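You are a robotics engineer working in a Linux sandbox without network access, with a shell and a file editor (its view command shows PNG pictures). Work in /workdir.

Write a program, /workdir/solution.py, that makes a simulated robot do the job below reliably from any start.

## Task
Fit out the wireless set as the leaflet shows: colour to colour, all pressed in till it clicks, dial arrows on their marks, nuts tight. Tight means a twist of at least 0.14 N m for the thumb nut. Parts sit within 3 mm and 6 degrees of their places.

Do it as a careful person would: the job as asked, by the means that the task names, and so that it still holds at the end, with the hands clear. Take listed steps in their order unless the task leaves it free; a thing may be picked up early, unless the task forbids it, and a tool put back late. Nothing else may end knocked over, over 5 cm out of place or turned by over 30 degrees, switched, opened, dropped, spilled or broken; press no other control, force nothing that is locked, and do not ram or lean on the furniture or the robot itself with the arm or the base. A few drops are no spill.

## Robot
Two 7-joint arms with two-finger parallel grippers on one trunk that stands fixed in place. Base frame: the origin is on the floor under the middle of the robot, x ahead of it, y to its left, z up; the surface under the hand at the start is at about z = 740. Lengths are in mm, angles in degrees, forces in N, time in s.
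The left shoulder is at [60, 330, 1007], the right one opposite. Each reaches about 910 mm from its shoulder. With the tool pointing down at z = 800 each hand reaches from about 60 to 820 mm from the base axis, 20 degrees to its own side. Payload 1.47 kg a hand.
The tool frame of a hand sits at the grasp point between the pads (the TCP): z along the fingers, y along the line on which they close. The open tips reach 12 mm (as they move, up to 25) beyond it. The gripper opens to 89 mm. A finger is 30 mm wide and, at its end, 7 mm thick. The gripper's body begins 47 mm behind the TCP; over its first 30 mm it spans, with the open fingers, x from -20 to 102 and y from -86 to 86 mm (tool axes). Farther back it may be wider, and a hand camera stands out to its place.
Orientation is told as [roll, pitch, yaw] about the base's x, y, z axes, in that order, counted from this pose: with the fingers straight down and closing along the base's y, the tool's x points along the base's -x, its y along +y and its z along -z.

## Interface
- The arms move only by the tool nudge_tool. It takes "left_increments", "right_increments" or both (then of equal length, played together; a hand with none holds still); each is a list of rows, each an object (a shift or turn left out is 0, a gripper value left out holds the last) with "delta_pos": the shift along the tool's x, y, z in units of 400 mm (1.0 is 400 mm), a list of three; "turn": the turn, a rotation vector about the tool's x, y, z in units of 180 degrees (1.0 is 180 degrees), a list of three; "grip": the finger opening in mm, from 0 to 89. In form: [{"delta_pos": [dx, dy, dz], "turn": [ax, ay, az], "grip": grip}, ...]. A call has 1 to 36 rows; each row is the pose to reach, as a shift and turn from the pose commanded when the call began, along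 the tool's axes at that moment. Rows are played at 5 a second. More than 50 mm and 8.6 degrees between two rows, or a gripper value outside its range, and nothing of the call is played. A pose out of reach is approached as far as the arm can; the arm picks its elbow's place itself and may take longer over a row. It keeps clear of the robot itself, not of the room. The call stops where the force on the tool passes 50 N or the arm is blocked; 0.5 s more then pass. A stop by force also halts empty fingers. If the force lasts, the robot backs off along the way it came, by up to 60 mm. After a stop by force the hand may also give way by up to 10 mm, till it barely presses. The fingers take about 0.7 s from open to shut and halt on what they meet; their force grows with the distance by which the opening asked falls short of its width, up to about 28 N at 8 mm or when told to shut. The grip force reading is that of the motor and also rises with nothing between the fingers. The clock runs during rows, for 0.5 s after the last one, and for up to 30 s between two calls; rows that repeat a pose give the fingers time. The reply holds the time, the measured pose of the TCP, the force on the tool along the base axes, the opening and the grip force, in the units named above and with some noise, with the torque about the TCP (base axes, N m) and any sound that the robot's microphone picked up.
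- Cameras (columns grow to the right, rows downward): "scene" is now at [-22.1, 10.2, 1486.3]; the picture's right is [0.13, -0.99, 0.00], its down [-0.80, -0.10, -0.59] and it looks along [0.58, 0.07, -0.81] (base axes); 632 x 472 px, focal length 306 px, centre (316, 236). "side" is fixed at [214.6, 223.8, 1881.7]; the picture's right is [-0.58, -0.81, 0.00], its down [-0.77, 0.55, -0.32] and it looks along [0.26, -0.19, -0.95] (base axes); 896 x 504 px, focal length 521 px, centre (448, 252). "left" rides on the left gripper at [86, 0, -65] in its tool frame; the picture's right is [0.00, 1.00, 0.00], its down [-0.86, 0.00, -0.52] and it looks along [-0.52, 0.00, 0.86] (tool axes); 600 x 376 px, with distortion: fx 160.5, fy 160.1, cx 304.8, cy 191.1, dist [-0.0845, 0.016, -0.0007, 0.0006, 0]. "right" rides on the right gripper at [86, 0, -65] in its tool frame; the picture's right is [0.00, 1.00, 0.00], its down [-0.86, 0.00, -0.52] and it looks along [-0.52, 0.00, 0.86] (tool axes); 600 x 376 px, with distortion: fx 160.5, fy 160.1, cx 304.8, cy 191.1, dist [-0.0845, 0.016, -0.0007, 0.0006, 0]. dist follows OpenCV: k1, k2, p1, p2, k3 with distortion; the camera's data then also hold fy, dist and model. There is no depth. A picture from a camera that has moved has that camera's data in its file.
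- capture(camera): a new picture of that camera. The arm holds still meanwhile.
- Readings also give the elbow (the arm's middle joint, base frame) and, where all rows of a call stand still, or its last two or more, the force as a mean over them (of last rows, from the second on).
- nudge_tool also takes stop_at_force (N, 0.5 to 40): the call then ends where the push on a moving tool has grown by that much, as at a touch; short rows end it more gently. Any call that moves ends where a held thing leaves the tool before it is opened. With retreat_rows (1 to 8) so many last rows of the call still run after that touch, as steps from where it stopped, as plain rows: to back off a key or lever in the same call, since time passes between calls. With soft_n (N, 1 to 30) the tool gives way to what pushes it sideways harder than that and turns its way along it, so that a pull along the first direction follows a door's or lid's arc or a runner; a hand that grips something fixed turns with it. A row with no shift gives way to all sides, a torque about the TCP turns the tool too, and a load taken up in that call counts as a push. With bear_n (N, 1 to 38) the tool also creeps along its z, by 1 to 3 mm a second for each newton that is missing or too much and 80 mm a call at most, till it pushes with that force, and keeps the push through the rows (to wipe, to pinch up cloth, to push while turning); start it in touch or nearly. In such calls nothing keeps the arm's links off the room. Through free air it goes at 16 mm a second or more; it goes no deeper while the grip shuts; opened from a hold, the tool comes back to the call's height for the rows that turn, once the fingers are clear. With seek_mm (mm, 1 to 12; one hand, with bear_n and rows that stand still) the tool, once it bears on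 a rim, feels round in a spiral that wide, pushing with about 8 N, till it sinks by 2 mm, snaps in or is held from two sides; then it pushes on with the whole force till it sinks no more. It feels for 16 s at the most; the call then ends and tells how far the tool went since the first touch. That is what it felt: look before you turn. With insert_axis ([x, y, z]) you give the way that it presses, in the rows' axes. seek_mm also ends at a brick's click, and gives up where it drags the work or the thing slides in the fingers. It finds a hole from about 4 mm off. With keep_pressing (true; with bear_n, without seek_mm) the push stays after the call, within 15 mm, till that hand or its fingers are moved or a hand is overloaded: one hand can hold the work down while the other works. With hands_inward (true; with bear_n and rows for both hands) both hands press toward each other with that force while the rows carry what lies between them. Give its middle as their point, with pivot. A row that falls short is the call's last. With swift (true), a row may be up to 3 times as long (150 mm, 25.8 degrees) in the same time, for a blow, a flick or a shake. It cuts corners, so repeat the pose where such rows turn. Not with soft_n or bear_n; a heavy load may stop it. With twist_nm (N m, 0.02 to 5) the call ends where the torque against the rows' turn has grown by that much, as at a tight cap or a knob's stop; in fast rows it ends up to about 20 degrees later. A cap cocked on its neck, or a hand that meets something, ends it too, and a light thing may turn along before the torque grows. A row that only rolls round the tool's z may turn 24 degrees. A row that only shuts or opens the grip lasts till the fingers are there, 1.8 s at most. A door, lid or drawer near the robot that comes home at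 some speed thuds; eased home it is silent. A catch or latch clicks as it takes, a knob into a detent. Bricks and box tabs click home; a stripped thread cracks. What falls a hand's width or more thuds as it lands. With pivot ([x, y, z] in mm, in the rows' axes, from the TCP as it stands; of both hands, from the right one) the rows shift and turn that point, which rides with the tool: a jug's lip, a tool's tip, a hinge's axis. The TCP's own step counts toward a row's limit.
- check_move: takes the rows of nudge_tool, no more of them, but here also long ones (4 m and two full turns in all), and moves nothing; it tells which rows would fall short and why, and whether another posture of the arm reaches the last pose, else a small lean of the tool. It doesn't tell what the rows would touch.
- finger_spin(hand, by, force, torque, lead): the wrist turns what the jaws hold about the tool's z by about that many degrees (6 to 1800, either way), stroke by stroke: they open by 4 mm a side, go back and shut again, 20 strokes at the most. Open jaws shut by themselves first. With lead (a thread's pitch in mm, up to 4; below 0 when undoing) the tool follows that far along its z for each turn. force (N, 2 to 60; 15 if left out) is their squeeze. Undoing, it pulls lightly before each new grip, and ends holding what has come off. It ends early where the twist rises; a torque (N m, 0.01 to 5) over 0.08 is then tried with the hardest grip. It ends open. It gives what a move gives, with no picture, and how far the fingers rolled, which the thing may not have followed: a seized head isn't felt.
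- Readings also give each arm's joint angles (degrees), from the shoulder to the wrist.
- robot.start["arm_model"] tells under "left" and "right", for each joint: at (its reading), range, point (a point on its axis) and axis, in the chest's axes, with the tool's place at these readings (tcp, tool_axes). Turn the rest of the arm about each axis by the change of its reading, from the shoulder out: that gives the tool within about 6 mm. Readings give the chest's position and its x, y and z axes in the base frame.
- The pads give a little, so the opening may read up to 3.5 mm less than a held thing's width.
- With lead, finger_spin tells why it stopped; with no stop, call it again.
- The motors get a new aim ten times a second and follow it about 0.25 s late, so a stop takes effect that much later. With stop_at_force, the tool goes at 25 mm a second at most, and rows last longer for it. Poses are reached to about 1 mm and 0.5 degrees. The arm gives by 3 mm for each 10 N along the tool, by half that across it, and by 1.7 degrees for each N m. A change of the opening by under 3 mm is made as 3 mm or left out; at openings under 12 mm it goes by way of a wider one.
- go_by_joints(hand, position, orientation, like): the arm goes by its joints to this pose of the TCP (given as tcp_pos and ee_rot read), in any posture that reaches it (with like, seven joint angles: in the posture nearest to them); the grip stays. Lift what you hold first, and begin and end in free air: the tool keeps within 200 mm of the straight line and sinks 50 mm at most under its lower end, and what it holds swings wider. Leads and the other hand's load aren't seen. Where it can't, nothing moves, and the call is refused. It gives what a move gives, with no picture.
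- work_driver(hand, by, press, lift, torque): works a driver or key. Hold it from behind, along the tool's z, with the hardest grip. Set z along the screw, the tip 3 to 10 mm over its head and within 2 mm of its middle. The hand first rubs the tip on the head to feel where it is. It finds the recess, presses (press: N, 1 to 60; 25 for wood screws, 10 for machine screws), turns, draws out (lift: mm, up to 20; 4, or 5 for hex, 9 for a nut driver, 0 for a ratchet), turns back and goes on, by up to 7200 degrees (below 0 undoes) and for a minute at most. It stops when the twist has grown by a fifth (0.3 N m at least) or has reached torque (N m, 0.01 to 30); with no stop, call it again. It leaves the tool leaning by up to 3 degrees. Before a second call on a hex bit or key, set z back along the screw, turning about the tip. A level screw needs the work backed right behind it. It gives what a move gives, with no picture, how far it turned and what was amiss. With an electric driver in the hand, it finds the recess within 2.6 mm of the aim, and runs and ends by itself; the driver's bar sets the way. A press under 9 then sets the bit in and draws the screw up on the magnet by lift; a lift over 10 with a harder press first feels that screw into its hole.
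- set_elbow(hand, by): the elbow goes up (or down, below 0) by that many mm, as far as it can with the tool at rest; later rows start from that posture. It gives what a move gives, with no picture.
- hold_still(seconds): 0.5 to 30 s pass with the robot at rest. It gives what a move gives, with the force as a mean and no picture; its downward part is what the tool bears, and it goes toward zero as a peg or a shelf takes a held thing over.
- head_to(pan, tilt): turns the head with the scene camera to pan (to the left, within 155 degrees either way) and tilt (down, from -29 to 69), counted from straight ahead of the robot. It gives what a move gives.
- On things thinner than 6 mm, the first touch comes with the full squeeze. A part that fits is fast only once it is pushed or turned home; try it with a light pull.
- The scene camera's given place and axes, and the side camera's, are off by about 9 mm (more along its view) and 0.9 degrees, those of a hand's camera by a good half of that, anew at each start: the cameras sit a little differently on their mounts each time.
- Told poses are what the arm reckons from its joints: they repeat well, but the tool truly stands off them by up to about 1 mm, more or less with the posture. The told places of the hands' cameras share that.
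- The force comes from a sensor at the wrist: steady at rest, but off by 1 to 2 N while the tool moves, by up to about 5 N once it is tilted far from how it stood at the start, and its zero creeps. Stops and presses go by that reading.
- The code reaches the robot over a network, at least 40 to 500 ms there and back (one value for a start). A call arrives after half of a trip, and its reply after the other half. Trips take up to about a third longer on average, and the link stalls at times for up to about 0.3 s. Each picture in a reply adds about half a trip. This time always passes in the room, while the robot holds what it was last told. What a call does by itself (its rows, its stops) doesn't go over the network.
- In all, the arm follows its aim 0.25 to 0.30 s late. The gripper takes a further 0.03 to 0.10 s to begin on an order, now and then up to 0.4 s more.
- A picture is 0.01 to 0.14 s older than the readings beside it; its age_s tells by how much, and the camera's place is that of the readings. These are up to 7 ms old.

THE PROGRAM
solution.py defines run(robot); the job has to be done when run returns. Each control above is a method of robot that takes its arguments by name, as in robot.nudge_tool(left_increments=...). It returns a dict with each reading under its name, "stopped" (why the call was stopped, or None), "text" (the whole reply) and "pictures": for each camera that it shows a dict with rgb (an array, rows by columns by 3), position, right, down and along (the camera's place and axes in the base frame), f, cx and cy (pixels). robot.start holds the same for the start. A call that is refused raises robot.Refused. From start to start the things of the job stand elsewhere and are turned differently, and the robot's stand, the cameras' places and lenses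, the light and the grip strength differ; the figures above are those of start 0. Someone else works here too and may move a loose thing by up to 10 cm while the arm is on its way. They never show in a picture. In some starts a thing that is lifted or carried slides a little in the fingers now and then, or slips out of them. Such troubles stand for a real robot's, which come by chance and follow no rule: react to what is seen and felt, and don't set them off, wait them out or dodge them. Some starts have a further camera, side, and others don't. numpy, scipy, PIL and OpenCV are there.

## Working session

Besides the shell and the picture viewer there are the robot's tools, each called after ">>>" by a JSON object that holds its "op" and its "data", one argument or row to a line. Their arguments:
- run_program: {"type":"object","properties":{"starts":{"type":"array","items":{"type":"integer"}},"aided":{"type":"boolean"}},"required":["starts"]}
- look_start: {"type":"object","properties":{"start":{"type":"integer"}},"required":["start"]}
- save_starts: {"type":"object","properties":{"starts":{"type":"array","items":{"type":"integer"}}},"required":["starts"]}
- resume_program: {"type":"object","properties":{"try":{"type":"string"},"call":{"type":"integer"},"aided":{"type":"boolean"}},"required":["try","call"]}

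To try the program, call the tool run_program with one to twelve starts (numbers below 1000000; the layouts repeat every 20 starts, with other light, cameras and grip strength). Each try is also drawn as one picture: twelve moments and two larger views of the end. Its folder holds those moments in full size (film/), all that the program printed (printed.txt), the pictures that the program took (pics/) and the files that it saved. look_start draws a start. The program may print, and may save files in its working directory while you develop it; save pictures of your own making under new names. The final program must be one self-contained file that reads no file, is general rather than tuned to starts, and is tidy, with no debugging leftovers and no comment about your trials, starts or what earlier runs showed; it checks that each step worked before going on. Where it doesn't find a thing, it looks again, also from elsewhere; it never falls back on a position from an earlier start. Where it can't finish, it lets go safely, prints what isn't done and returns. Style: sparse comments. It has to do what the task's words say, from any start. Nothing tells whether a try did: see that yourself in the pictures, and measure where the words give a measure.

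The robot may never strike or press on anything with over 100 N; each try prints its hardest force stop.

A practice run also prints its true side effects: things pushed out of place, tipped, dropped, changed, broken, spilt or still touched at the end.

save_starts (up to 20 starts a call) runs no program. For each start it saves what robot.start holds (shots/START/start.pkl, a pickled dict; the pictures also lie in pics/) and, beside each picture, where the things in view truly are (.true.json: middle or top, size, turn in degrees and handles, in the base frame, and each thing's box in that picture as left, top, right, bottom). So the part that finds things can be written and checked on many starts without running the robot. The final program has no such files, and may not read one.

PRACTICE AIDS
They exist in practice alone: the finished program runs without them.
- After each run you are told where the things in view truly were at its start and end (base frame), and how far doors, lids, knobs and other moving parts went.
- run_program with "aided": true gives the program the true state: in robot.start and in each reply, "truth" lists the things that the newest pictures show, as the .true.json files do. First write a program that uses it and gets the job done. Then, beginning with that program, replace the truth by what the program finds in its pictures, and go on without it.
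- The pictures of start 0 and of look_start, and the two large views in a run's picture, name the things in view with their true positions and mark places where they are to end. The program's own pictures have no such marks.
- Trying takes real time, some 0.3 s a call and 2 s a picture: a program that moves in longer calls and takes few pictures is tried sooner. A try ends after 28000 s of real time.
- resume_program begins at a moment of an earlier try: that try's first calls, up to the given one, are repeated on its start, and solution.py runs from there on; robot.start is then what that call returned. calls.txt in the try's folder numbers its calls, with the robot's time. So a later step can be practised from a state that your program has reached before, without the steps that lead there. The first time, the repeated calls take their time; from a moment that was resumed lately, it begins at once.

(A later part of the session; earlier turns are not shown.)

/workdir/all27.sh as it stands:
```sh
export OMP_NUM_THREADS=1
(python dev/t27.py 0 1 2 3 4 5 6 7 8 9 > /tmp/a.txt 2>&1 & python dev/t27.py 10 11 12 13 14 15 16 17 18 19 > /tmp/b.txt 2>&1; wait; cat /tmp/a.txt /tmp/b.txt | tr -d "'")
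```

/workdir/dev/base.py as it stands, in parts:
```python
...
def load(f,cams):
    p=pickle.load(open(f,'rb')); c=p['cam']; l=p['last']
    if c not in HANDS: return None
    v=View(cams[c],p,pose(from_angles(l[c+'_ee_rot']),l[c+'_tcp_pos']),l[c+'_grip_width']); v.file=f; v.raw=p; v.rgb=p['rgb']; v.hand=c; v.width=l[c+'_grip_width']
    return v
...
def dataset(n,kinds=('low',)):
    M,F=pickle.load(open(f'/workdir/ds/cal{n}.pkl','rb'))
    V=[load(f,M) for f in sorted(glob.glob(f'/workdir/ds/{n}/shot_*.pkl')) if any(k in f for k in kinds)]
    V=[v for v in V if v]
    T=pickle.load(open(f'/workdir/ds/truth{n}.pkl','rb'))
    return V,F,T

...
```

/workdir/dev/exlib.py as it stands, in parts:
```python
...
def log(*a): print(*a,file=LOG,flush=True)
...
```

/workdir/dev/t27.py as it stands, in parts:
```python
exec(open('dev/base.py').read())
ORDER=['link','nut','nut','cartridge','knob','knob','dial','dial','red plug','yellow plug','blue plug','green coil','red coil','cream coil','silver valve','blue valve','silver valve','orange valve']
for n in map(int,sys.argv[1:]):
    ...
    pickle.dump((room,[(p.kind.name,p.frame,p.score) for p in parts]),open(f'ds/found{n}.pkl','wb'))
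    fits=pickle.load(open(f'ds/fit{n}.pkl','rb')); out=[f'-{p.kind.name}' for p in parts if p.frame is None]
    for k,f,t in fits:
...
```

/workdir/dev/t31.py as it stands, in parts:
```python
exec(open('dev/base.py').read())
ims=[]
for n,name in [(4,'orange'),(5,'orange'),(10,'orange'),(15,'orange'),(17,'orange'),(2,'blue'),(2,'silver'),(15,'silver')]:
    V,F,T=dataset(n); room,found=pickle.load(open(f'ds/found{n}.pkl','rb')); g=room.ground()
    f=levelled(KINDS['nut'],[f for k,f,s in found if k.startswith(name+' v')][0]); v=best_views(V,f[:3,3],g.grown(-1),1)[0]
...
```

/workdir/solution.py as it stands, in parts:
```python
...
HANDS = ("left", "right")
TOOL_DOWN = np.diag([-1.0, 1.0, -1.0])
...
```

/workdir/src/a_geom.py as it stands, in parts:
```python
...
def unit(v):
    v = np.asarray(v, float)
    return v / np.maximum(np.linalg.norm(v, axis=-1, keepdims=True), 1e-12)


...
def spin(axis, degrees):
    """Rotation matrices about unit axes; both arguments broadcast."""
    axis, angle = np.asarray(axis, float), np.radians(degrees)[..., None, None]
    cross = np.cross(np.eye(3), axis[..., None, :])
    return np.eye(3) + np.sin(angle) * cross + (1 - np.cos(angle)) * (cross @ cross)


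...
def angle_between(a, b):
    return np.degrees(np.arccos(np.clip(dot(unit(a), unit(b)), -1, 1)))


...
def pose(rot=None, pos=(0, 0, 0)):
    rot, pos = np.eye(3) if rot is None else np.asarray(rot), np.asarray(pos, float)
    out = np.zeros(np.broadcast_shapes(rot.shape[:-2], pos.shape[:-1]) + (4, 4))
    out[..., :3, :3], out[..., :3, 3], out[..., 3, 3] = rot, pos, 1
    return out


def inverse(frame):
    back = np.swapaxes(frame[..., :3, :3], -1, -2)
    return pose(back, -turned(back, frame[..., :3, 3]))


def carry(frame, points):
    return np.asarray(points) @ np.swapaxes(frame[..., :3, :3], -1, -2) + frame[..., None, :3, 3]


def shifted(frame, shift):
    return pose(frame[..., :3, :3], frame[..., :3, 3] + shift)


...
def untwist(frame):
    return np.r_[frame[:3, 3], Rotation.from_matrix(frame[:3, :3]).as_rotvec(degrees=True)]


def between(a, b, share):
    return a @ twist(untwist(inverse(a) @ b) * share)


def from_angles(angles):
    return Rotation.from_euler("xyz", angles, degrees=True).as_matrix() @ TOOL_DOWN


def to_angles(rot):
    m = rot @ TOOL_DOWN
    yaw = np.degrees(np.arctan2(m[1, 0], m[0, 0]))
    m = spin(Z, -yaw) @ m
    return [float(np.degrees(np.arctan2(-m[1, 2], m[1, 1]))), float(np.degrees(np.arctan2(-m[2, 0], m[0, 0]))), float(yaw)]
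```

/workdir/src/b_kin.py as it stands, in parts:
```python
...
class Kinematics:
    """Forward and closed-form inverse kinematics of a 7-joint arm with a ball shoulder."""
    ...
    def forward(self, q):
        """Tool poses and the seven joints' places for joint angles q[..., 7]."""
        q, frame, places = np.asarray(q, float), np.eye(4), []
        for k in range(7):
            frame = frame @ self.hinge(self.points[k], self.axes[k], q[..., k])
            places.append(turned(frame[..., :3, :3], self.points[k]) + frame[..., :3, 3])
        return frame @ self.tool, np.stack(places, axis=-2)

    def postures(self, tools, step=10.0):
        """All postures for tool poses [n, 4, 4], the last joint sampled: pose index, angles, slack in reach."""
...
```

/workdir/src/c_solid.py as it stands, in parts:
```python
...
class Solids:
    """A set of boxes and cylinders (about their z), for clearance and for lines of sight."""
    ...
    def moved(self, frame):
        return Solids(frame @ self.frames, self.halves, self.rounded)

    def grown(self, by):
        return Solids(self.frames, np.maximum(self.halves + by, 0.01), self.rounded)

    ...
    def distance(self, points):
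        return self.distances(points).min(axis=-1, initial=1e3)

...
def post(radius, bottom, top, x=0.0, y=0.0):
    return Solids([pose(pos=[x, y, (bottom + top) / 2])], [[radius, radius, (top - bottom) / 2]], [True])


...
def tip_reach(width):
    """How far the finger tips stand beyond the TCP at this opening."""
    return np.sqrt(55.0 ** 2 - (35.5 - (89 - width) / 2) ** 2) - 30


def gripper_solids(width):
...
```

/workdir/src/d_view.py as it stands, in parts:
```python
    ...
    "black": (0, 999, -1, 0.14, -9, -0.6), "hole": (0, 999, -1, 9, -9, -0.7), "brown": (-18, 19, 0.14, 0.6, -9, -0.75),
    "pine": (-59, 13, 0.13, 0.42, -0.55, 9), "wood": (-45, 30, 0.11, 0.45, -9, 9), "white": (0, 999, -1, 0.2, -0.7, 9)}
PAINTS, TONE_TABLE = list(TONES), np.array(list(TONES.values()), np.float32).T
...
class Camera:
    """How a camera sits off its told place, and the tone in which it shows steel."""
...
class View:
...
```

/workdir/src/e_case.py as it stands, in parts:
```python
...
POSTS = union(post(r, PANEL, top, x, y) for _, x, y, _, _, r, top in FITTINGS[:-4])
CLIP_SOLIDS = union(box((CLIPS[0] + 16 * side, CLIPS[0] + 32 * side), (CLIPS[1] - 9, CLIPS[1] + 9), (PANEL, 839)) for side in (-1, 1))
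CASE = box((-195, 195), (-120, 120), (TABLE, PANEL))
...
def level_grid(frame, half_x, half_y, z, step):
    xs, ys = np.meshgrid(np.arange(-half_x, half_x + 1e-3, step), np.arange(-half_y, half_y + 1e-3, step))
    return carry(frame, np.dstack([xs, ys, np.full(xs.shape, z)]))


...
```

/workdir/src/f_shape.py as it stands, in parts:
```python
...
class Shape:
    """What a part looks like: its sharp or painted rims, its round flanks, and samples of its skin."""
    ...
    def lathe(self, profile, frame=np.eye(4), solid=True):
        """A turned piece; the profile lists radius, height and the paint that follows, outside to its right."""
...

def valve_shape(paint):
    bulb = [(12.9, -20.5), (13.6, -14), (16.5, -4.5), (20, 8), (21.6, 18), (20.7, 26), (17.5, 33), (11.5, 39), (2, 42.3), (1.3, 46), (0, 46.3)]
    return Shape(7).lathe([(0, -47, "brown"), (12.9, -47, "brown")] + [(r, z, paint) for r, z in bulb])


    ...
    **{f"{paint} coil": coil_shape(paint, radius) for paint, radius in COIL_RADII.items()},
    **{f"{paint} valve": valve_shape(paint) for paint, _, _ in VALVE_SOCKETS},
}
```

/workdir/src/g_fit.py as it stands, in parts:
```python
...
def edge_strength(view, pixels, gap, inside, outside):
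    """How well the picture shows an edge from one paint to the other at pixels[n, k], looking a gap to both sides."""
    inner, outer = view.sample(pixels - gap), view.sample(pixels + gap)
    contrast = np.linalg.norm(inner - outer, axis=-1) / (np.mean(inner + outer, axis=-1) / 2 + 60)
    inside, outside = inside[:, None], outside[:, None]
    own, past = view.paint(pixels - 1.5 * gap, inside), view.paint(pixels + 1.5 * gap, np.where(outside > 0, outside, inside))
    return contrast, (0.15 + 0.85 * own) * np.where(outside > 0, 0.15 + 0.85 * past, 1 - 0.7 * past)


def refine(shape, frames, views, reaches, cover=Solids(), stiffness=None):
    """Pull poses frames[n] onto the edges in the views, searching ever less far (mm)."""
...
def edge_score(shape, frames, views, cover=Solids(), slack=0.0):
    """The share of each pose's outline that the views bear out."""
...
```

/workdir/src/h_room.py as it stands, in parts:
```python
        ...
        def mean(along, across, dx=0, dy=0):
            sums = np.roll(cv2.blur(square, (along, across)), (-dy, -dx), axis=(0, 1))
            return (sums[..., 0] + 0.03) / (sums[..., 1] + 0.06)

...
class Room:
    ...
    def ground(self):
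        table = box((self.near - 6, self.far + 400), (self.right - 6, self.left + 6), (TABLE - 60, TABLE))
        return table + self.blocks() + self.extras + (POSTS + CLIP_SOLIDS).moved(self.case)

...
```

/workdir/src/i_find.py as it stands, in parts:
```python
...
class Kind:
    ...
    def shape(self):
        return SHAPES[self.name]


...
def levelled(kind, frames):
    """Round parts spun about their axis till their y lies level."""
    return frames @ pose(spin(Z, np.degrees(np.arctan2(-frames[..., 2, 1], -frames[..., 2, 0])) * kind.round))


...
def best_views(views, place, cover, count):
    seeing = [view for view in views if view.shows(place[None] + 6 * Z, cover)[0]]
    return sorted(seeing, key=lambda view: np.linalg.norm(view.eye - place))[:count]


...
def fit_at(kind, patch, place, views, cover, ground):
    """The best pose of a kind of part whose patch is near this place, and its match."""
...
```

View /workdir/v/a.png

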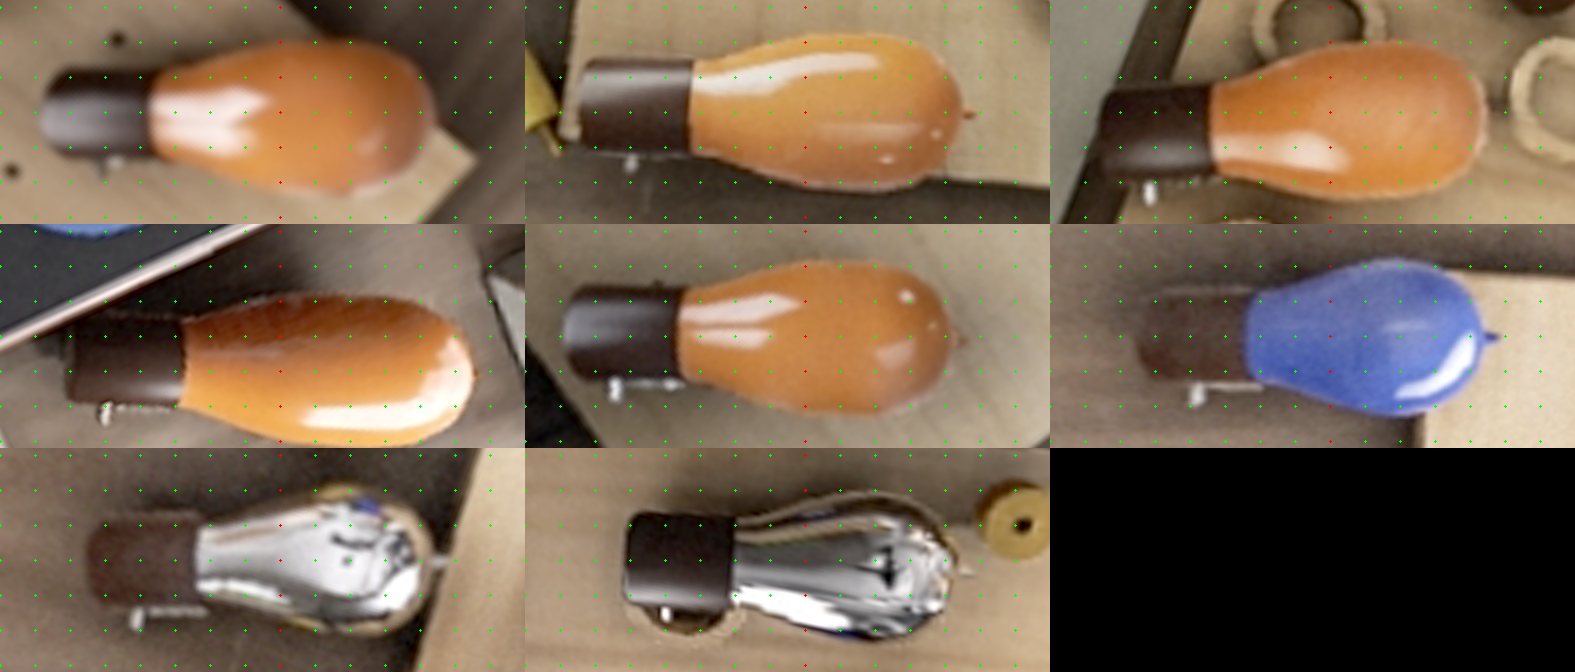

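```bash
cd /workdir && export OMP_NUM_THREADS=1 && python - <<'E'
p='src/f_shape.py'; s=open(p).read()
s=s.replace('def valve_shape(paint):','def valve_shape(paint, stretch):')
s=s.replace('[(r, z, paint) for r, z in bulb])','[(r, (z + 20.5) * stretch - 20.5, paint) for r, z in bulb])')
s=s.replace('''    **{f"{paint} valve": valve_shape(paint) for paint, _, _ in VALVE_SOCKETS},''','''    "silver valve": valve_shape("mirror", 1), "blue valve": valve_shape("blue", 1), "orange valve": valve_shape("orange", 1.19),''')
open(p,'w').write(s)
p='src/d_view.py'; s=open(p).read()
s=s.replace('"white": (0, 999, -1, 0.2, -0.7, 9)}','"white": (0, 999, -1, 0.2, -0.7, 9),\n    "mirror": (0, 999, -1, 0.14, -9, 9)}')
open(p,'w').write(s)
p='src/g_fit.py'; s=open(p).read()
s=s.replace('''    return contrast, (0.15 + 0.85 * own) * np.where(outside > 0, 0.15 + 0.85 * past, 1 - 0.7 * past)''','''    own = np.where((inside == PAINTS.index("mirror")) & (outside == 0), MIR, own)
    return contrast, (0.15 + 0.85 * own) * np.where(outside > 0, 0.15 + 0.85 * past, 1 - 0.7 * past)''')
open(p,'w').write(s)
E
cat > dev/t32.py <<'E'
exec(open('dev/base.py').read())
MIR=.6
D=[(dataset(n),pickle.load(open(f'ds/found{n}.pkl','rb'))) for n in range(20)]
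for k in (1.12,1.16,1.19,1.22,1.25):
    sh=valve_shape('orange',k); S=[]
    for (V,F,T),(room,found) in D[::2]:
        f=[f for kk,f,s in found if kk=='orange valve'][0]; c=room.ground().grown(-1); W=best_views(V,f[:3,3],c,6)
        fs=refine(sh,np.array([shifted(f,f[:3,2]*d) for d in (-10,-5,0)]),W,(6,4,3,2,1.5),c); S.append(edge_score(sh,fs,W,c).max())
    print(k,np.mean(S).round(3),np.array(S))
for MIR in (.2,.5,1.):
    E=[]
    for n,((V,F,T),(room,found)) in enumerate(D):
        k,f,t=[x for x in pickle.load(open(f'ds/fit{n}.pkl','rb')) if x[0]=='silver valve'][0]; g=room.ground(); c=g.grown(-1); W=best_views(V,f[:3,3],c,6)
        fr,s=fit_at(KINDS[k],KINDS[k].patches[0],np.array(t['centre'])+f[:3,2]*12+[2,2,8],V,c,g)
        E.append((np.linalg.norm(fr[:3,3]-t['centre']),abs(angle_between(fr[:3,2],Z)-t['tilt']),angle_between(fr[:3,2],f[:3,2]),s*10))
    print(MIR); print(np.sort(np.array(E),0).T[:,::2].round(1))
E
python dev/t32.py
```

```text
1.12 0.29 [0.25 0.3  0.3  0.22 0.35 0.26 0.36 0.27 0.27 0.32]
1.16 0.297 [0.28 0.28 0.31 0.23 0.34 0.29 0.38 0.28 0.27 0.32]
1.19 0.309 [0.26 0.3  0.33 0.23 0.34 0.31 0.39 0.3  0.29 0.34]
1.22 0.308 [0.27 0.3  0.33 0.23 0.33 0.32 0.38 0.29 0.3  0.34]
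1.25 0.293 [0.19 0.31 0.31 0.23 0.33 0.3  0.38 0.27 0.29 0.33]
0.2
[[1.7 2.1 2.4 2.9 3.  3.4 4.1 4.9 5.3 5.6]
 [0.5 0.5 0.5 0.5 0.5 0.5 0.5 0.5 1.4 3.9]
 [1.  2.5 3.1 3.3 3.5 3.9 4.5 5.1 5.6 7.1]
 [3.4 3.5 3.8 4.  4.1 4.3 4.3 4.4 4.5 4.8]]
0.5
[[ 1.8  2.2  2.4  3.   3.5  4.   4.9  5.   5.4  9.4]
 [ 0.5  0.5  0.5  0.5  0.5  0.5  0.5  0.5  2.6  7.9]
 [ 0.9  1.9  2.7  3.1  3.4  4.2  4.4  5.1  5.9 22.3]
 [ 3.6  4.   4.4  4.5  4.7  4.8  4.9  5.   5.2  5.3]]
1.0
[[1.9 2.4 2.5 3.  3.6 4.  4.6 5.1 5.3 5.6]
 [0.1 0.5 0.5 0.5 0.5 0.5 0.5 0.5 0.5 4.5]
 [0.9 2.6 2.6 3.  3.4 3.6 4.4 5.1 5.8 8.2]
 [4.3 4.9 5.3 5.3 5.5 5.7 5.7 5.9 6.  6.2]]
```

```bash
cd /workdir && export OMP_NUM_THREADS=1 && cat > dev/t32.py <<'E'
exec(open('dev/base.py').read())
D=[(dataset(n),pickle.load(open(f'ds/found{n}.pkl','rb'))) for n in range(20)]
base=SHAPES['silver valve']; fl=base.flanks.copy()
for MIR,sc,extra in ((.2,1,0),(.6,1,0),(.2,.85,0),(.6,.85,0),(.6,.75,0),(.6,1,-1)):
    E=[]; base.flanks=fl.copy(); m=base.flanks[:,-1]==PAINTS.index('mirror'); base.flanks[m,6]=np.minimum(fl[m,6],np.maximum(fl[m,6]*sc,12))
    if extra: base.flanks=np.r_[fl,fl[~m],fl[~m]]
    for n,((V,F,T),(room,found)) in enumerate(D):
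        k,f,t=[x for x in pickle.load(open(f'ds/fit{n}.pkl','rb')) if x[0]=='silver valve'][0]; g=room.ground(); c=g.grown(-1); W=best_views(V,f[:3,3],c,6)
        fr,s=fit_at(KINDS[k],KINDS[k].patches[0],np.array(t['centre'])+f[:3,2]*12+[2,2,8],V,c,g); fr=levelled(KINDS[k],fr)
        E.append((*((fr[:3,3]-t['centre'])@fr[:3,:3]),angle_between(fr[:3,2],f[:3,2]),s*10))
    E=np.array(E); print(MIR,sc,extra,'mean',E.mean(0),'sd',E.std(0),'max',np.abs(E).max(0))
E
python dev/t32.py
```

```text
0.2 1 0 mean [ 0.17 -0.51  3.11  4.2   4.17] sd [1.09 1.11 1.65 1.64 0.43] max [3.38 2.73 5.6  7.29 4.84]
0.6 1 0 mean [-0.12 -1.01  3.06  8.87  4.87] sd [ 1.95  3.88  2.48 18.83  0.49] max [ 8.18 17.32  6.33 88.79  5.52]
0.2 0.85 0 mean [-0.16 -0.93  2.02  9.08  4.41] sd [ 1.03  1.95  4.71 21.14  0.51] max [  2.16   8.34  17.02 100.97   5.27]
0.6 0.85 0 mean [-0.65 -1.09  2.45 10.14  4.58] sd [ 2.02  3.19  5.18 19.59  0.57] max [ 8.02 13.32 18.58 92.74  5.38]
0.6 0.75 0 mean [-0.65 -1.09  2.45 10.14  4.58] sd [ 2.02  3.19  5.18 19.59  0.57] max [ 8.02 13.32 18.58 92.74  5.38]
0.6 1 -1 mean [-0.2   0.04  3.14  4.37  4.91] sd [1.6  1.18 1.59 3.54 0.47] max [ 6.28  2.56  5.55 18.29  5.76]
```

```bash
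cd /workdir && export OMP_NUM_THREADS=1 && python - <<'E'
p='src/g_fit.py'; s=open(p).read()
s=s.replace('''    own = np.where((inside == PAINTS.index("mirror")) & (outside == 0), MIR, own)\n''','')
open(p,'w').write(s)
p='src/d_view.py'; s=open(p).read()
s=s.replace(''',\n    "mirror": (0, 999, -1, 0.14, -9, 9)}''','}')
open(p,'w').write(s)
p='src/f_shape.py'; s=open(p).read()
s=s.replace('valve_shape("mirror", 1)','valve_shape("silver", 1)').replace('1.19)','1.2)')
open(p,'w').write(s)
E
cat > dev/t32.py <<'E'
exec(open('dev/base.py').read())
D=[(dataset(n),pickle.load(open(f'ds/found{n}.pkl','rb'))) for n in range(20)]
bulb = [(12.9, -20.5), (13.6, -14), (16.5, -4.5), (20, 8), (21.6, 18), (20.7, 26), (17.5, 33), (11.5, 39), (2, 42.3), (1.3, 46), (0, 46.3)]
for zb,r in ((-47,12.9),(-48.5,12.9),(-50,12.9),(-51.5,12.9),(-50,13.4)):
  R=[]
  for name,k in (('blue',1),('orange',1.2)):
    sh=Shape(7).lathe([(0, zb, "brown"), (r, zb, "brown")] + [(max(rr,r) if z<-20 else rr, (z+20.5)*k-20.5, name) for rr, z in bulb]); S=[]
    for (V,F,T),(room,found) in D:
        f=[f for kk,f,s in found if kk==name+' valve'][0]; c=room.ground().grown(-1); W=best_views(V,f[:3,3],c,6)
        fs=refine(sh,np.array([shifted(f,f[:3,2]*d) for d in (-10,-5,0)]),W,(6,4,3,2,1.5),c); S.append(edge_score(sh,fs,W,c).max())
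    R.append(np.mean(S))
  print(zb,r,np.round(R,4))
E
python dev/t32.py
```

```text
-47 12.9 [0.39 0.31]
-48.5 12.9 [0.39 0.31]
-50 12.9 [0.38 0.31]
-51.5 12.9 [0.37 0.3 ]
-50 13.4 [0.38 0.3 ]
```

```bash
cd /workdir && export OMP_NUM_THREADS=1 && sed -i 's/\[(0, -47, "brown"), (12.9, -47, "brown")\]/[(0, -48, "brown"), (12.9, -48, "brown")]/' src/f_shape.py
cat > dev/t33.py <<'E'
exec(open('dev/base.py').read())
d=pickle.load(open('shots/0/start.pkl','rb')); K={h:Kinematics(d['arm_model'][h],pose(np.array(d['chest axes']).T,d['chest position'])) for h in HANDS}
for h in HANDS:
    k=K[h]; print(h,k.low,k.high); 
k=K['left']; print(k.points); print(k.axes); print(k.tool)
T,pl=k.forward(np.array(d['left_joint angles'])); print(pl, carry(inverse(T),pl))
rng=np.random.default_rng(0); tools=pose(spin(Z,rng.uniform(0,360,300))@spin(Y,rng.uniform(-60,60,300))@TOOL_DOWN,[500,200,800])
for st in (5,10,20):
    t=time.time(); i,q,s=k.postures(tools,st); t1=time.time(); _,pl=k.forward(q); print(st,len(set(i)),len(q),'%.3f %.3f'%(t1-t,time.time()-t1),len(set(i[pl[:,3,2]>1100])))
for n in range(0,20,3):
    d=pickle.load(open(f'shots/{n}/start.pkl','rb')); print(d['chest position'],d['left_tcp_pos'],d['right_tcp_pos'],d['left_joint angles'],d['right_joint angles'])
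E
python dev/t33.py; sed -n 1,12p runs/005_start0/calls.txt | cut -c1-200
```

```text
left [-175. -116. -175.   -3. -175.  -95. -175.] [175. 118. 175. 181. 175. 178. 175.]
right [-175. -116. -175.   -3. -175.  -95. -175.] [175. 118. 175. 181. 175. 178. 175.]
[[  59.77  330.02 1007.1 ]
 [  59.77  330.02 1007.1 ]
 [  59.73  330.   1300.09]
 [ 112.2   330.07 1300.12]
 [  34.63  330.02 1642.72]
 [  34.63  330.02 1642.72]
 [ -41.31  330.   1739.74]]
[[ 0.  0. -1.]
 [-0.  1.  0.]
 [ 0. -0. -1.]
 [-0.  1. -0.]
 [ 0. -0. -1.]
 [-0.  1. -0.]
 [ 0. -0. -1.]]
[[  -1.      0.     -0.    -41.35]
 [  -0.     -1.      0.    329.97]
 [  -0.      0.      1.   1889.54]
 [   0.      0.      0.      1.  ]]
[[  59.77  330.02 1007.1 ]
 [  59.77  330.02 1007.1 ]
 [   9.32  363.35 1293.79]
 [  49.72  331.64 1304.6 ]
 [ 325.17  115.92 1335.94]
 [ 325.17  115.92 1335.94]
 [ 385.2    69.22 1239.01]] [[ 325.3   261.34   81.62]
 [ 325.3   261.34   81.62]
 [ 375.57  294.35 -205.13]
 [ 335.2   262.6  -215.88]
 [  59.91   46.6  -246.82]
 [  59.91   46.6  -246.82]
 [  -0.03   -0.03 -149.8 ]]
5 300 25835 0.122 0.035 300
10 300 13121 0.060 0.020 300
20 300 6771 0.030 0.009 300
[-0.1, -0.0, 1007.1] [385.4, 69.5, 1088.9] [379.1, -264.9, 1071.8] [33.5, -11.9, 4.6, 109.5, 1.0, 82.3, -142.1] [73.1, -45.1, -40.9, 125.7, -27.6, 91.2, -139.0]
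[-0.0, -0.1, 1007.1] [342.9, 189.6, 1117.9] [451.1, -103.1, 1021.3] [68.4, -36.1, -27.7, 119.5, -15.9, 93.2, -135.4] [29.2, -5.1, 0.9, 113.6, 0.0, 71.4, -150.1]
[0.2, -0.0, 1007.2] [444.4, 129.4, 1030.7] [347.4, -181.1, 1112.2] [52.2, -9.5, -22.8, 115.9, -3.8, 72.9, -149.2] [62.9, -33.1, -24.4, 119.8, -13.1, 90.8, -138.0]
[0.1, -0.1, 1007.0] [372.2, 120.0, 1101.8] [442.8, -230.0, 1036.5] [60.5, -21.0, -21.2, 114.0, -7.4, 85.7, -138.9] [95.6, -43.5, -59.2, 119.5, -36.3, 87.2, -132.9]
[0.1, -0.1, 1007.0] [413.7, 280.0, 1024.7] [371.5, -123.7, 1086.8] [31.0, -25.1, -19.2, 130.2, -8.3, 73.8, -164.1] [60.3, -21.9, -21.5, 117.2, -7.9, 83.5, -138.8]
[0.1, 0.1, 1007.0] [413.1, 207.7, 1024.4] [375.7, -110.2, 1066.0] [83.2, -36.0, -50.3, 126.3, -27.4, 79.7, -135.8] [56.5, -19.4, -18.2, 119.1, -6.0, 79.5, -139.6]
[-0.0, 0.1, 1007.2] [431.2, 169.3, 1037.1] [357.2, -160.8, 1102.6] [39.4, -15.0, -14.2, 120.5, -3.8, 74.1, -153.3] [64.2, -29.6, -25.2, 119.2, -12.1, 88.0, -137.7]
1 3.5 s nudge_tool
2 9.1 s go_by_joints
3 10.4 s nudge_tool
4 11.6 s nudge_tool
5 11.7 s capture
6 12.9 s nudge_tool
7 14.2 s nudge_tool
8 15.3 s nudge_tool
9 15.4 s capture
10 16.8 s nudge_tool
11 18.1 s nudge_tool
12 19.2 s nudge_tool
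```

```bash
cd /workdir && cat > src/j_arm.py <<'E'
# ---------------------------------------------------------------- the arms

class Trouble(Exception):
    """A step did not work out."""


CAMERA = pose(np.array([[0, 1, 0], [-0.8551, 0, -0.5184], [-0.5184, 0, 0.8551]]).T, [86, 0, -65])
BODY = np.array([(x, y, -63, 17) for x in (-6, 6) for y in (-33, 0, 33)]
                + [(0, -20, -105, 33), (0, 20, -105, 33), (0, 0, -145, 46), (0, 0, -200, 47), (0, 0, -255, 50), (92, 0, -74, 19), (62, 0, -105, 18)], float)
LIMB = np.array([np.eye(7)[a] * (1 - share) + np.eye(7)[b] * share
                 for a, b, share in ((4, 3, 0), (4, 3, 0.25), (4, 3, 0.5), (4, 3, 0.75), (4, 3, 1), (2, 0, 0.1), (2, 0, 0.5))])
LIMB_RADII = np.array([70, 62, 62, 62, 68, 62, 62.0])
TRUNK = post(75, 700, 1070, 60, 330) + post(75, 700, 1070, 60, -330) + post(60, 700, 1560, -30, 0) + box((-300, 160), (-700, 700), (0, 745))


def finger_spheres(width):
    """Centres and radii of spheres that fill both fingers; the first eight are the tips' corners."""
    finger = [(x, y, 0, 0) for x in (-15, 15) for y in (0, 7)] + [(x, 3.5, 3.5, 3.5) for x in (-11.5, -4, 4, 11.5)]
    finger += [(x, 4.5, back, 4.5) for x in (-10.5, 0, 10.5) for back in (12, 22, 33)]
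    finger += [(x, 8.5, back, 8.5) for x in (-5, 5) for back in (48, 61)] + [(0, 19, 62, 10), (0, 31, 72, 11)]
    return np.array([(x, side * (width / 2 + y), tip_reach(width) - back, r) for x, y, back, r in finger for side in (-1, 1)])


def clearance(frames, spheres, world):
    return np.min(world.distance(carry(frames, spheres[..., :3])) - spheres[..., 3], axis=-1)


def balls(centres, radii):
    return Solids(pose(pos=centres), np.outer(radii, (0.95, 0.95, 0.9)), np.ones(len(radii)))


class Arm:
    def __init__(self, robot, hand, state):
        self.robot, self.hand, self.state, self.camera = robot, hand, state, Camera()
        self.kin = Kinematics(robot.start["arm_model"][hand], pose(np.array(state["chest axes"]).T, state["chest position"]))
        self.side = np.sign(self.kin.shoulder[1])
        self.aim, self.load, self.hold = self.tool, None, None

    @property
    def tool(self):
        return pose(from_angles(self.state[f"{self.hand}_ee_rot"]), self.state[f"{self.hand}_tcp_pos"])

    @property
    def q(self):
        return np.array(self.state[f"{self.hand}_joint angles"], float)

    @property
    def width(self):
        return self.state[f"{self.hand}_grip_width"]

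    def call(self, control, **arguments):
        try:
            reply = getattr(self.robot, control)(**arguments)
        except self.robot.Refused as refusal:
            raise Trouble(f"{control} was refused: {refusal}") from None
        self.state.update({key: value for key, value in reply.items() if key.startswith(HANDS)})
        return reply

    def capture(self):
        return View(self.camera, self.robot.capture(camera=self.hand)["pictures"][self.hand], self.tool, self.width)

    def rows(self, targets, grip=None, step=30.0, least=1):
        """Rows that lead from the commanded pose through the targets."""
        frames = [self.aim]
        for target in targets:
            start, way = frames[-1], untwist(inverse(frames[-1]) @ target)
            count = int(max(least, np.ceil(np.linalg.norm(way[:3]) / step), np.ceil(np.linalg.norm(way[3:]) / min(8, step))))
            frames += [between(start, target, (k + 1) / count) for k in range(count)]
        ways = [untwist(inverse(self.aim) @ frame) for frame in frames[1:]]
        extra = {} if grip is None else {"grip": float(np.clip(grip, 0, 89))}
        return [{"delta_pos": (way[:3] / 400).tolist(), "turn": (way[3:] / 180).tolist(), **extra} for way in ways]

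    def arrive(self, target, reply):
        miss = untwist(inverse(target) @ self.tool)
        there = not reply["stopped"] and np.linalg.norm(miss[:3]) < 3 and np.linalg.norm(miss[3:]) < 2
        self.aim = target if there else self.tool
        return there

    def nudge(self, *targets, grip=None, step=30.0, **options):
        """Move in straight lines; gives whether the tool got there, and the reply."""
        reply = self.call("nudge_tool", **{f"{self.hand}_increments": self.rows(targets, grip, step)}, **options)
        return self.arrive(targets[-1], reply), reply

    def grip(self, width):
        self.call("nudge_tool", **{f"{self.hand}_increments": [{"grip": float(np.clip(width, 0, 89))}]})

    def spheres(self):
        load = [] if self.load is None else [np.pad(carry(self.hold, self.load.kind.shape.skin[::5, :3]), ((0, 0), (0, 1)), constant_values=3)]
        return np.concatenate([finger_spheres(self.width)[np.r_[0:8, 34:46]], BODY] + load)

    def solids(self):
        limb = balls(LIMB @ self.kin.forward(self.q)[1], LIMB_RADII)
        return limb + (gripper_solids(self.width) + balls(BODY[6:, :3], BODY[6:, 3])).moved(self.tool)

    def limb_clearance(self, places, world):
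        return np.min((world + TRUNK).distance(LIMB[:5] @ places) - LIMB_RADII[:5], axis=-1)

    def reach(self, tools, world, near=None, step=10.0):
        """For each tool pose the cost of its best posture (infinite without one), and that posture."""
        costs, best = np.full(len(tools), np.inf), np.zeros((len(tools), 7))
        index, q, slack = self.kin.postures(tools, step) if len(tools) else ([], None, None)
        if not len(index):
            return costs, best
        places, room = self.kin.forward(q)[1], np.minimum(q - self.kin.low, self.kin.high - q)
        cost = (np.sum((np.maximum(25 - room, 0) / 12) ** 2, axis=1) + (np.maximum(30 - slack, 0) / 16) ** 2
                + (np.maximum(20 - np.abs(q[:, 5]), 0) / 12) ** 2 + (np.maximum(1300 - places[:, 3, 2], 0) / 170) ** 2 + np.abs(q[:, 4]) / 200)
        if near is not None:
            cost += np.max(np.abs(q - near), axis=1) / 100 + np.sum(np.abs(q - near)[:, :6], axis=1) / 300
        order = np.lexsort((cost, index))
        order = order[(np.arange(len(order)) - np.searchsorted(index[order], index[order]) < 6) & (slack[order] > 4) & (room[order].min(axis=1) > 6)]
        order = order[self.limb_clearance(places[order], world) > 8][::-1]
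        costs[index[order]], best[index[order]] = cost[order], q[order]
        return costs, best

    def clear_way(self, a, b, world, bounds):
        """Whether the joints can turn evenly from a to b without the arm coming nearer to things than it must."""
        tools, places = self.kin.forward(np.linspace(a, b, int(np.max(np.abs(b - a)) / 4) + 3))
        gap = np.minimum(clearance(tools, self.spheres(), world + TRUNK), self.limb_clearance(places, world))
        gone = np.linspace(0, 1, len(gap)) * (np.linalg.norm(tools[-1, :3, 3] - tools[0, :3, 3]) + np.max(np.abs(b - a)))
        need = np.minimum(25, np.minimum(gap[0] - 3 + 0.15 * gone, gap[-1] - 3 + 0.15 * gone[::-1]))
        return np.all(gap >= need) and (bounds is None or np.all(bounds(tools[:, :3, 3]) | (np.minimum(gone, gone[::-1]) < 70)))

    def find_way(self, goal, world, bounds):
        """Postures by which to pass to the goal, if need be high above the work."""
        start = self.q
        if self.clear_way(start, goal, world, bounds):
            return [goal]
        lifts = []
        for q, tool in zip((start, goal), self.kin.forward([start, goal])[0]):
            inward = unit((np.array([480, self.side * 100, 0]) - tool[:3, 3]) * (1, 1, 0))
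            tools = shifted(tool, np.array([(up * Z + aside * inward) for up in (50, 110, 190, 280) for aside in (0, 60, 140)]))
            cost, found = self.reach(tools, world, q, 4.0)
            good = np.isfinite(cost) & (clearance(tools, self.spheres(), world + TRUNK) > 15)
            lifts.append([q] + [via for via in found[good] if self.clear_way(q, via, world, None)])
        tools = pose(spin(Z, np.arange(0, 360, 45))[:, None] @ TOOL_DOWN, [(430, self.side * y, 1080) for y in (0, 180, 360)]).reshape(-1, 4, 4)
        cost, found = self.reach(tools, world, (start + goal) / 2)
        ways = [[a, b] for a in lifts[0] for b in lifts[1]]
        ways += [[a, via, b] for a in lifts[0][::3] for b in lifts[1][::3] for via in found[np.isfinite(cost)]]

        def length(way):
            turns = np.max(np.abs(np.diff([start, *way, goal], axis=0)), axis=1)
            return turns.sum() + 40 * np.sum(turns > 0)

        ways.sort(key=length)
        for limits in (bounds, None):
            for way in ways[:300]:
                if all(self.clear_way(a, b, world, limits) for a, b in zip(way, way[1:])):
                    return [q for q in way if q is not start and q is not goal] + [goal]
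        raise Trouble("no clear way")

    def swing(self, q, tool):
        """Go by the joints, in stages short enough to keep near straight lines."""
        path = self.kin.forward(np.linspace(self.q, q, 11))[0]
        points = path[:, :3, 3]
        bulge = np.linalg.norm(points - np.linspace(points[0], points[-1], 11), axis=1).max()
        if bulge > 140 or points[:, 2].min() < points[[0, -1], 2].min() - 30:
            self.swing((self.q + q) / 2, path[5])
            return self.swing(q, tool)
        reply = self.call("go_by_joints", hand=self.hand, position=tool[:3, 3].tolist(), orientation=to_angles(tool[:3, :3]), like=q.tolist())
        if not self.arrive(tool, reply) and (reply["stopped"] or np.linalg.norm(self.tool[:3, 3] - tool[:3, 3]) > 8):
            raise Trouble("the arm did not get there")

    def travel(self, q, tool, world, bounds=None):
        for via in self.find_way(q, world, bounds)[:-1]:
            self.swing(via, self.kin.forward(via)[0])
        self.swing(q, tool)


E
cat > src/k_grasp.py <<'E'
# ---------------------------------------------------------------- grasps

def stretch_of(low, high):
    """Contact points along a part's axis, and the length that each stands for."""
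    count = max(3, round((high - low) / 2))
    return np.outer(low + (np.arange(count) + 0.5) / count * (high - low), Z), (high - low) / count


def annulus(inner, outer, step):
    points = level_grid(pose(), outer, outer, 0, step).reshape(-1, 3)
    radii = np.linalg.norm(points, axis=1)
    return points[(radii >= inner) & (radii <= outer)][:, (0, 2, 1)], step ** 2 / 8


def grips_of(name):
    """Where the pads can take a part: the turn that brings y onto the closing line, the width, the contact, and a cost."""
    across, endwise, sideways = np.eye(3), spin(X, 90), spin(Z, 90)
    if name == "link":
        return [(across, 16, (np.array([(x, 0, z) for x in range(-44, 45, 4) for z in (-1.5, 0, 1.5)]), 1.6), 0)]
    if name.endswith("coil"):
        radius, (line, length) = COIL_RADII[name.split()[0]], stretch_of(-9, 9)
        return [(sideways, 19, annulus(15, radius - 1, 4), 0), (across, 2 * radius, (line[:, ::-1], length), 0.8)]
    if name.endswith("valve"):
        widest = 25.7 if name.startswith("orange") else 18
        return [(across, 43.5, (stretch_of(widest - 5, widest + 5)[0], 2.8), 0)]
    if name.endswith("plug"):
        return [(across, 14, stretch_of(-7, 17), 0), (endwise, 37.7, annulus(0, 3, 1.5), 2)]
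    return {"nut": [(across, 21.7, stretch_of(-3.3, 7.5), 0), (across, 14, stretch_of(-7.5, -3.3), 0), (endwise, 15, annulus(2.5, 7, 2), 1)],
            "cartridge": [(across, 12.2, stretch_of(-27, 27), 0)],
            "knob": [(across, 24, stretch_of(-11.3, 10.6), 0), (endwise, 22.8, annulus(3, 11, 3), 1)],
            "dial": [(across, 34.4, stretch_of(-7, 10.3), 0), (across, 61.6, (stretch_of(-11.3, -9.8)[0], 1.5), 2)]}[name]


class Grasps:
    """The tool poses in which a kind of part can be held, in the part's frame; each stands for all its copies about z."""
    GAP = 3.0

    def __init__(self, kind):
        self.copies = pose(spin(Z, np.arange(0, 360, 15 if kind.round else 180)))
        grips, rows = grips_of(kind.name), []
        for way, ((turn, width, (points, length), extra), lean) in enumerate(itertools.product(grips, range(0, 360, 15))):
            rot, fingers, found = spin(Y, lean) @ TOOL_DOWN, finger_spheres(width), []
            across, deep = points @ rot[:, 0], points @ rot[:, 2]
            middle = points.mean(axis=0) * (width != 37.7) @ rot[:, 0]
            for aside, depth in itertools.product(np.arange(-40, 41, 4), (2.5, 3.5, 5, 7, 9, 12, 16, 21, 28)):
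                u, d = across - middle - aside, deep.min() + depth - deep
                contact = np.clip(np.minimum(15 - np.abs(u), np.minimum(d, 37 - d)), 0, 5) / 5 * length
                if contact.sum() > 0.9:
                    origin = rot @ (middle + aside, 0, deep.min() + depth - tip_reach(width))
                    centre = turn @ (contact @ points) / contact.sum()
                    cost = extra + 1.5 * np.log(max(1, 14 / contact.sum())) + abs(contact @ u) / contact.sum() / 20 + np.linalg.norm(centre) / 50
                    found.append((cost + abs(depth - 16) / 100, pose(turn @ rot, turn @ origin), width, way, centre))
            gaps_left = clearance(np.array([row[1] for row in found]), np.r_[fingers, BODY[:6]], kind.shape.solids) if found else []
            found = sorted((row for row, gap in zip(found, gaps_left) if gap > -0.7), key=lambda row: row[0])
            rows += found[:4] + found[4::1 + len(found) // 45]
        self.cost, self.frames, self.width, self.way, self.centre = (np.array(column) for column in zip(*rows))
        self.fingers = np.array([np.r_[finger_spheres(width)[:8], finger_spheres(width + 2 * self.GAP)] for width in self.width])
        self.leaders = np.unique(self.way, return_index=True)[1]
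        self.way = np.searchsorted(self.way[self.leaders], self.way)

    def frame(self, index):
        copy, k = np.divmod(index, len(self.frames))
        return self.copies[copy] @ self.frames[k]

    def judge(self, frame, world, arms, steepest=95.0, ease=60.0):
        """The cost of each grasp [arm, copy, grasp] with the part at this frame, tilts costing more the less the ease."""
        tools = (frame @ self.copies)[:, None] @ self.frames[self.leaders]
        tilt, place = angle_between(tools[..., :3, 2], -Z), frame[:3, 3]
        world, ways = world.near(place, 700), np.full((len(arms),) + tilt.shape, np.inf)
        wide, close = (world + TRUNK).near(place, 330), world.near(place, 135)
        large = world[world.halves.max(axis=1) > 50]
        free = tilt <= steepest
        free[free] = clearance(tools[free], BODY, wide) > -15
        for k, arm in enumerate(arms):
            ways[k][free] = arm.reach(tools[free], large)[0] + (tilt[free] / ease) ** 2
        cost = ways[:, :, self.way] + self.cost
        copy, k = np.nonzero(np.isfinite(cost).any(axis=0))
        tools = (frame @ self.copies)[copy] @ self.frames[k]
        tops = close.frames[:, 2, 3] + close.halves[:, 2]
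        flat = (np.abs(close.frames[:, 2, 2]) > 0.999) & (close.halves[:, 0] > 50) & (tops < place[2])
        low = clearance(tools, self.fingers[k, :16], close[flat])
        copy, k, tools, low = (column[low > 0.7] for column in (copy, k, tools, low))
        near, body = np.zeros((2, len(k)))
        for start in range(0, len(k), 500):
            batch = slice(start, start + 500)
            near[batch] = np.minimum(clearance(tools[batch], self.fingers[k[batch]], close[~flat]), 4 + clearance(tools[batch], self.fingers[k[batch]], close[flat]))
            body[batch] = clearance(tools[batch], BODY, wide)
        risk = np.full(cost.shape[1:], np.inf)
        risk[copy, k] = np.where((near > 0.7) & (body > 3), np.maximum(2 - low, 0) / 2 + (np.maximum(5 - near, 0) / 3) ** 2 + (np.maximum(15 - body, 0) / 10) ** 2, np.inf)
        return cost + risk

    def apart(self, first, second):
        """How far two grippers keep from each other when they hold the part by these grasps."""
        relative = inverse(self.frame(first)) @ self.frame(second)
        first, second = np.broadcast_arrays(first % len(self.frames), second % len(self.frames))
        gap = np.full(len(relative), -1.0)
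        for width in np.unique(self.width[first]):
            pick = (self.width[first] == width) & (relative[:, 2, 2] < 0.3)
            hand = gripper_solids(width) + gripper_solids(width + 10)[1:] + balls(BODY[6:, :3], BODY[6:, 3])
            gap[pick] = clearance(relative[pick], self.fingers[second[pick], :24], hand[:9])
            pick &= gap > 1.5
            gap[pick] = np.minimum(clearance(relative[pick], self.fingers[second[pick]], hand), clearance(relative[pick], BODY, hand) / 3)
        return gap

    def hand_over(self, taking, giving, dice):
        """The cheapest pair of grasps, out of these two tables of costs, in which two hands can hold the part at once."""
        options = []
        for table in (taking, giving):
            ranks = (table + dice.uniform(0, 0.3, table.shape)).argsort(axis=0).argsort(axis=0)
            options.append(np.flatnonzero(np.isfinite(table) & (ranks < 4)))
        if not (len(options[0]) and len(options[1])):
            return np.inf, None, None
        first, second = (dice.choice(option, 6000) for option in options)
        for sweep in range(5):
            gap = self.apart(first, second)
            cost = np.where(gap > 1.8, taking.flat[first] + giving.flat[second] + (np.maximum(6 - gap, 0) / 3) ** 2, np.inf)
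            best = cost.min(), first[cost.argmin()], second[cost.argmin()]
            if np.isinf(best[0]):
                break
            first, second = np.broadcast_arrays(*((options[0], best[2]) if sweep % 2 else (best[1], options[1])))
        return best


E
export OMP_NUM_THREADS=1; sed -i 's/(CLIPS\[0\] + 16 \* side, CLIPS\[0\] + 32 \* side)/(CLIPS[0] + 18.5 * side, CLIPS[0] + 31 * side)/' src/e_case.py
cat > dev/t34.py <<'E'
exec(open('dev/base.py').read())
for k in KINDS.values():
    t=time.time(); g=Grasps(k); print(k.name,len(g.frames),len(g.leaders),g.cost.min().round(2),'%.2f'%(time.time()-t),end='; ')
E
python dev/t34.py
```

```text
green coil 1839 48 0.51 0.57; red coil 1932 48 0.43 0.59; cream coil 1911 48 0.37 0.59; blue valve 896 24 0.36 0.26; orange valve 812 23 0.51 0.28; silver valve 896 24 0.36 0.26; link 938 24 0.0 0.26; dial 1347 41 0.06 0.43; red plug 1584 48 0.01 0.47; yellow plug 1584 48 0.01 0.47; blue plug 1584 48 0.01 0.47; nut 1823 55 0.43 0.61; knob 1973 48 0.01 0.55; cartridge 944 24 0.0 0.28; 
```

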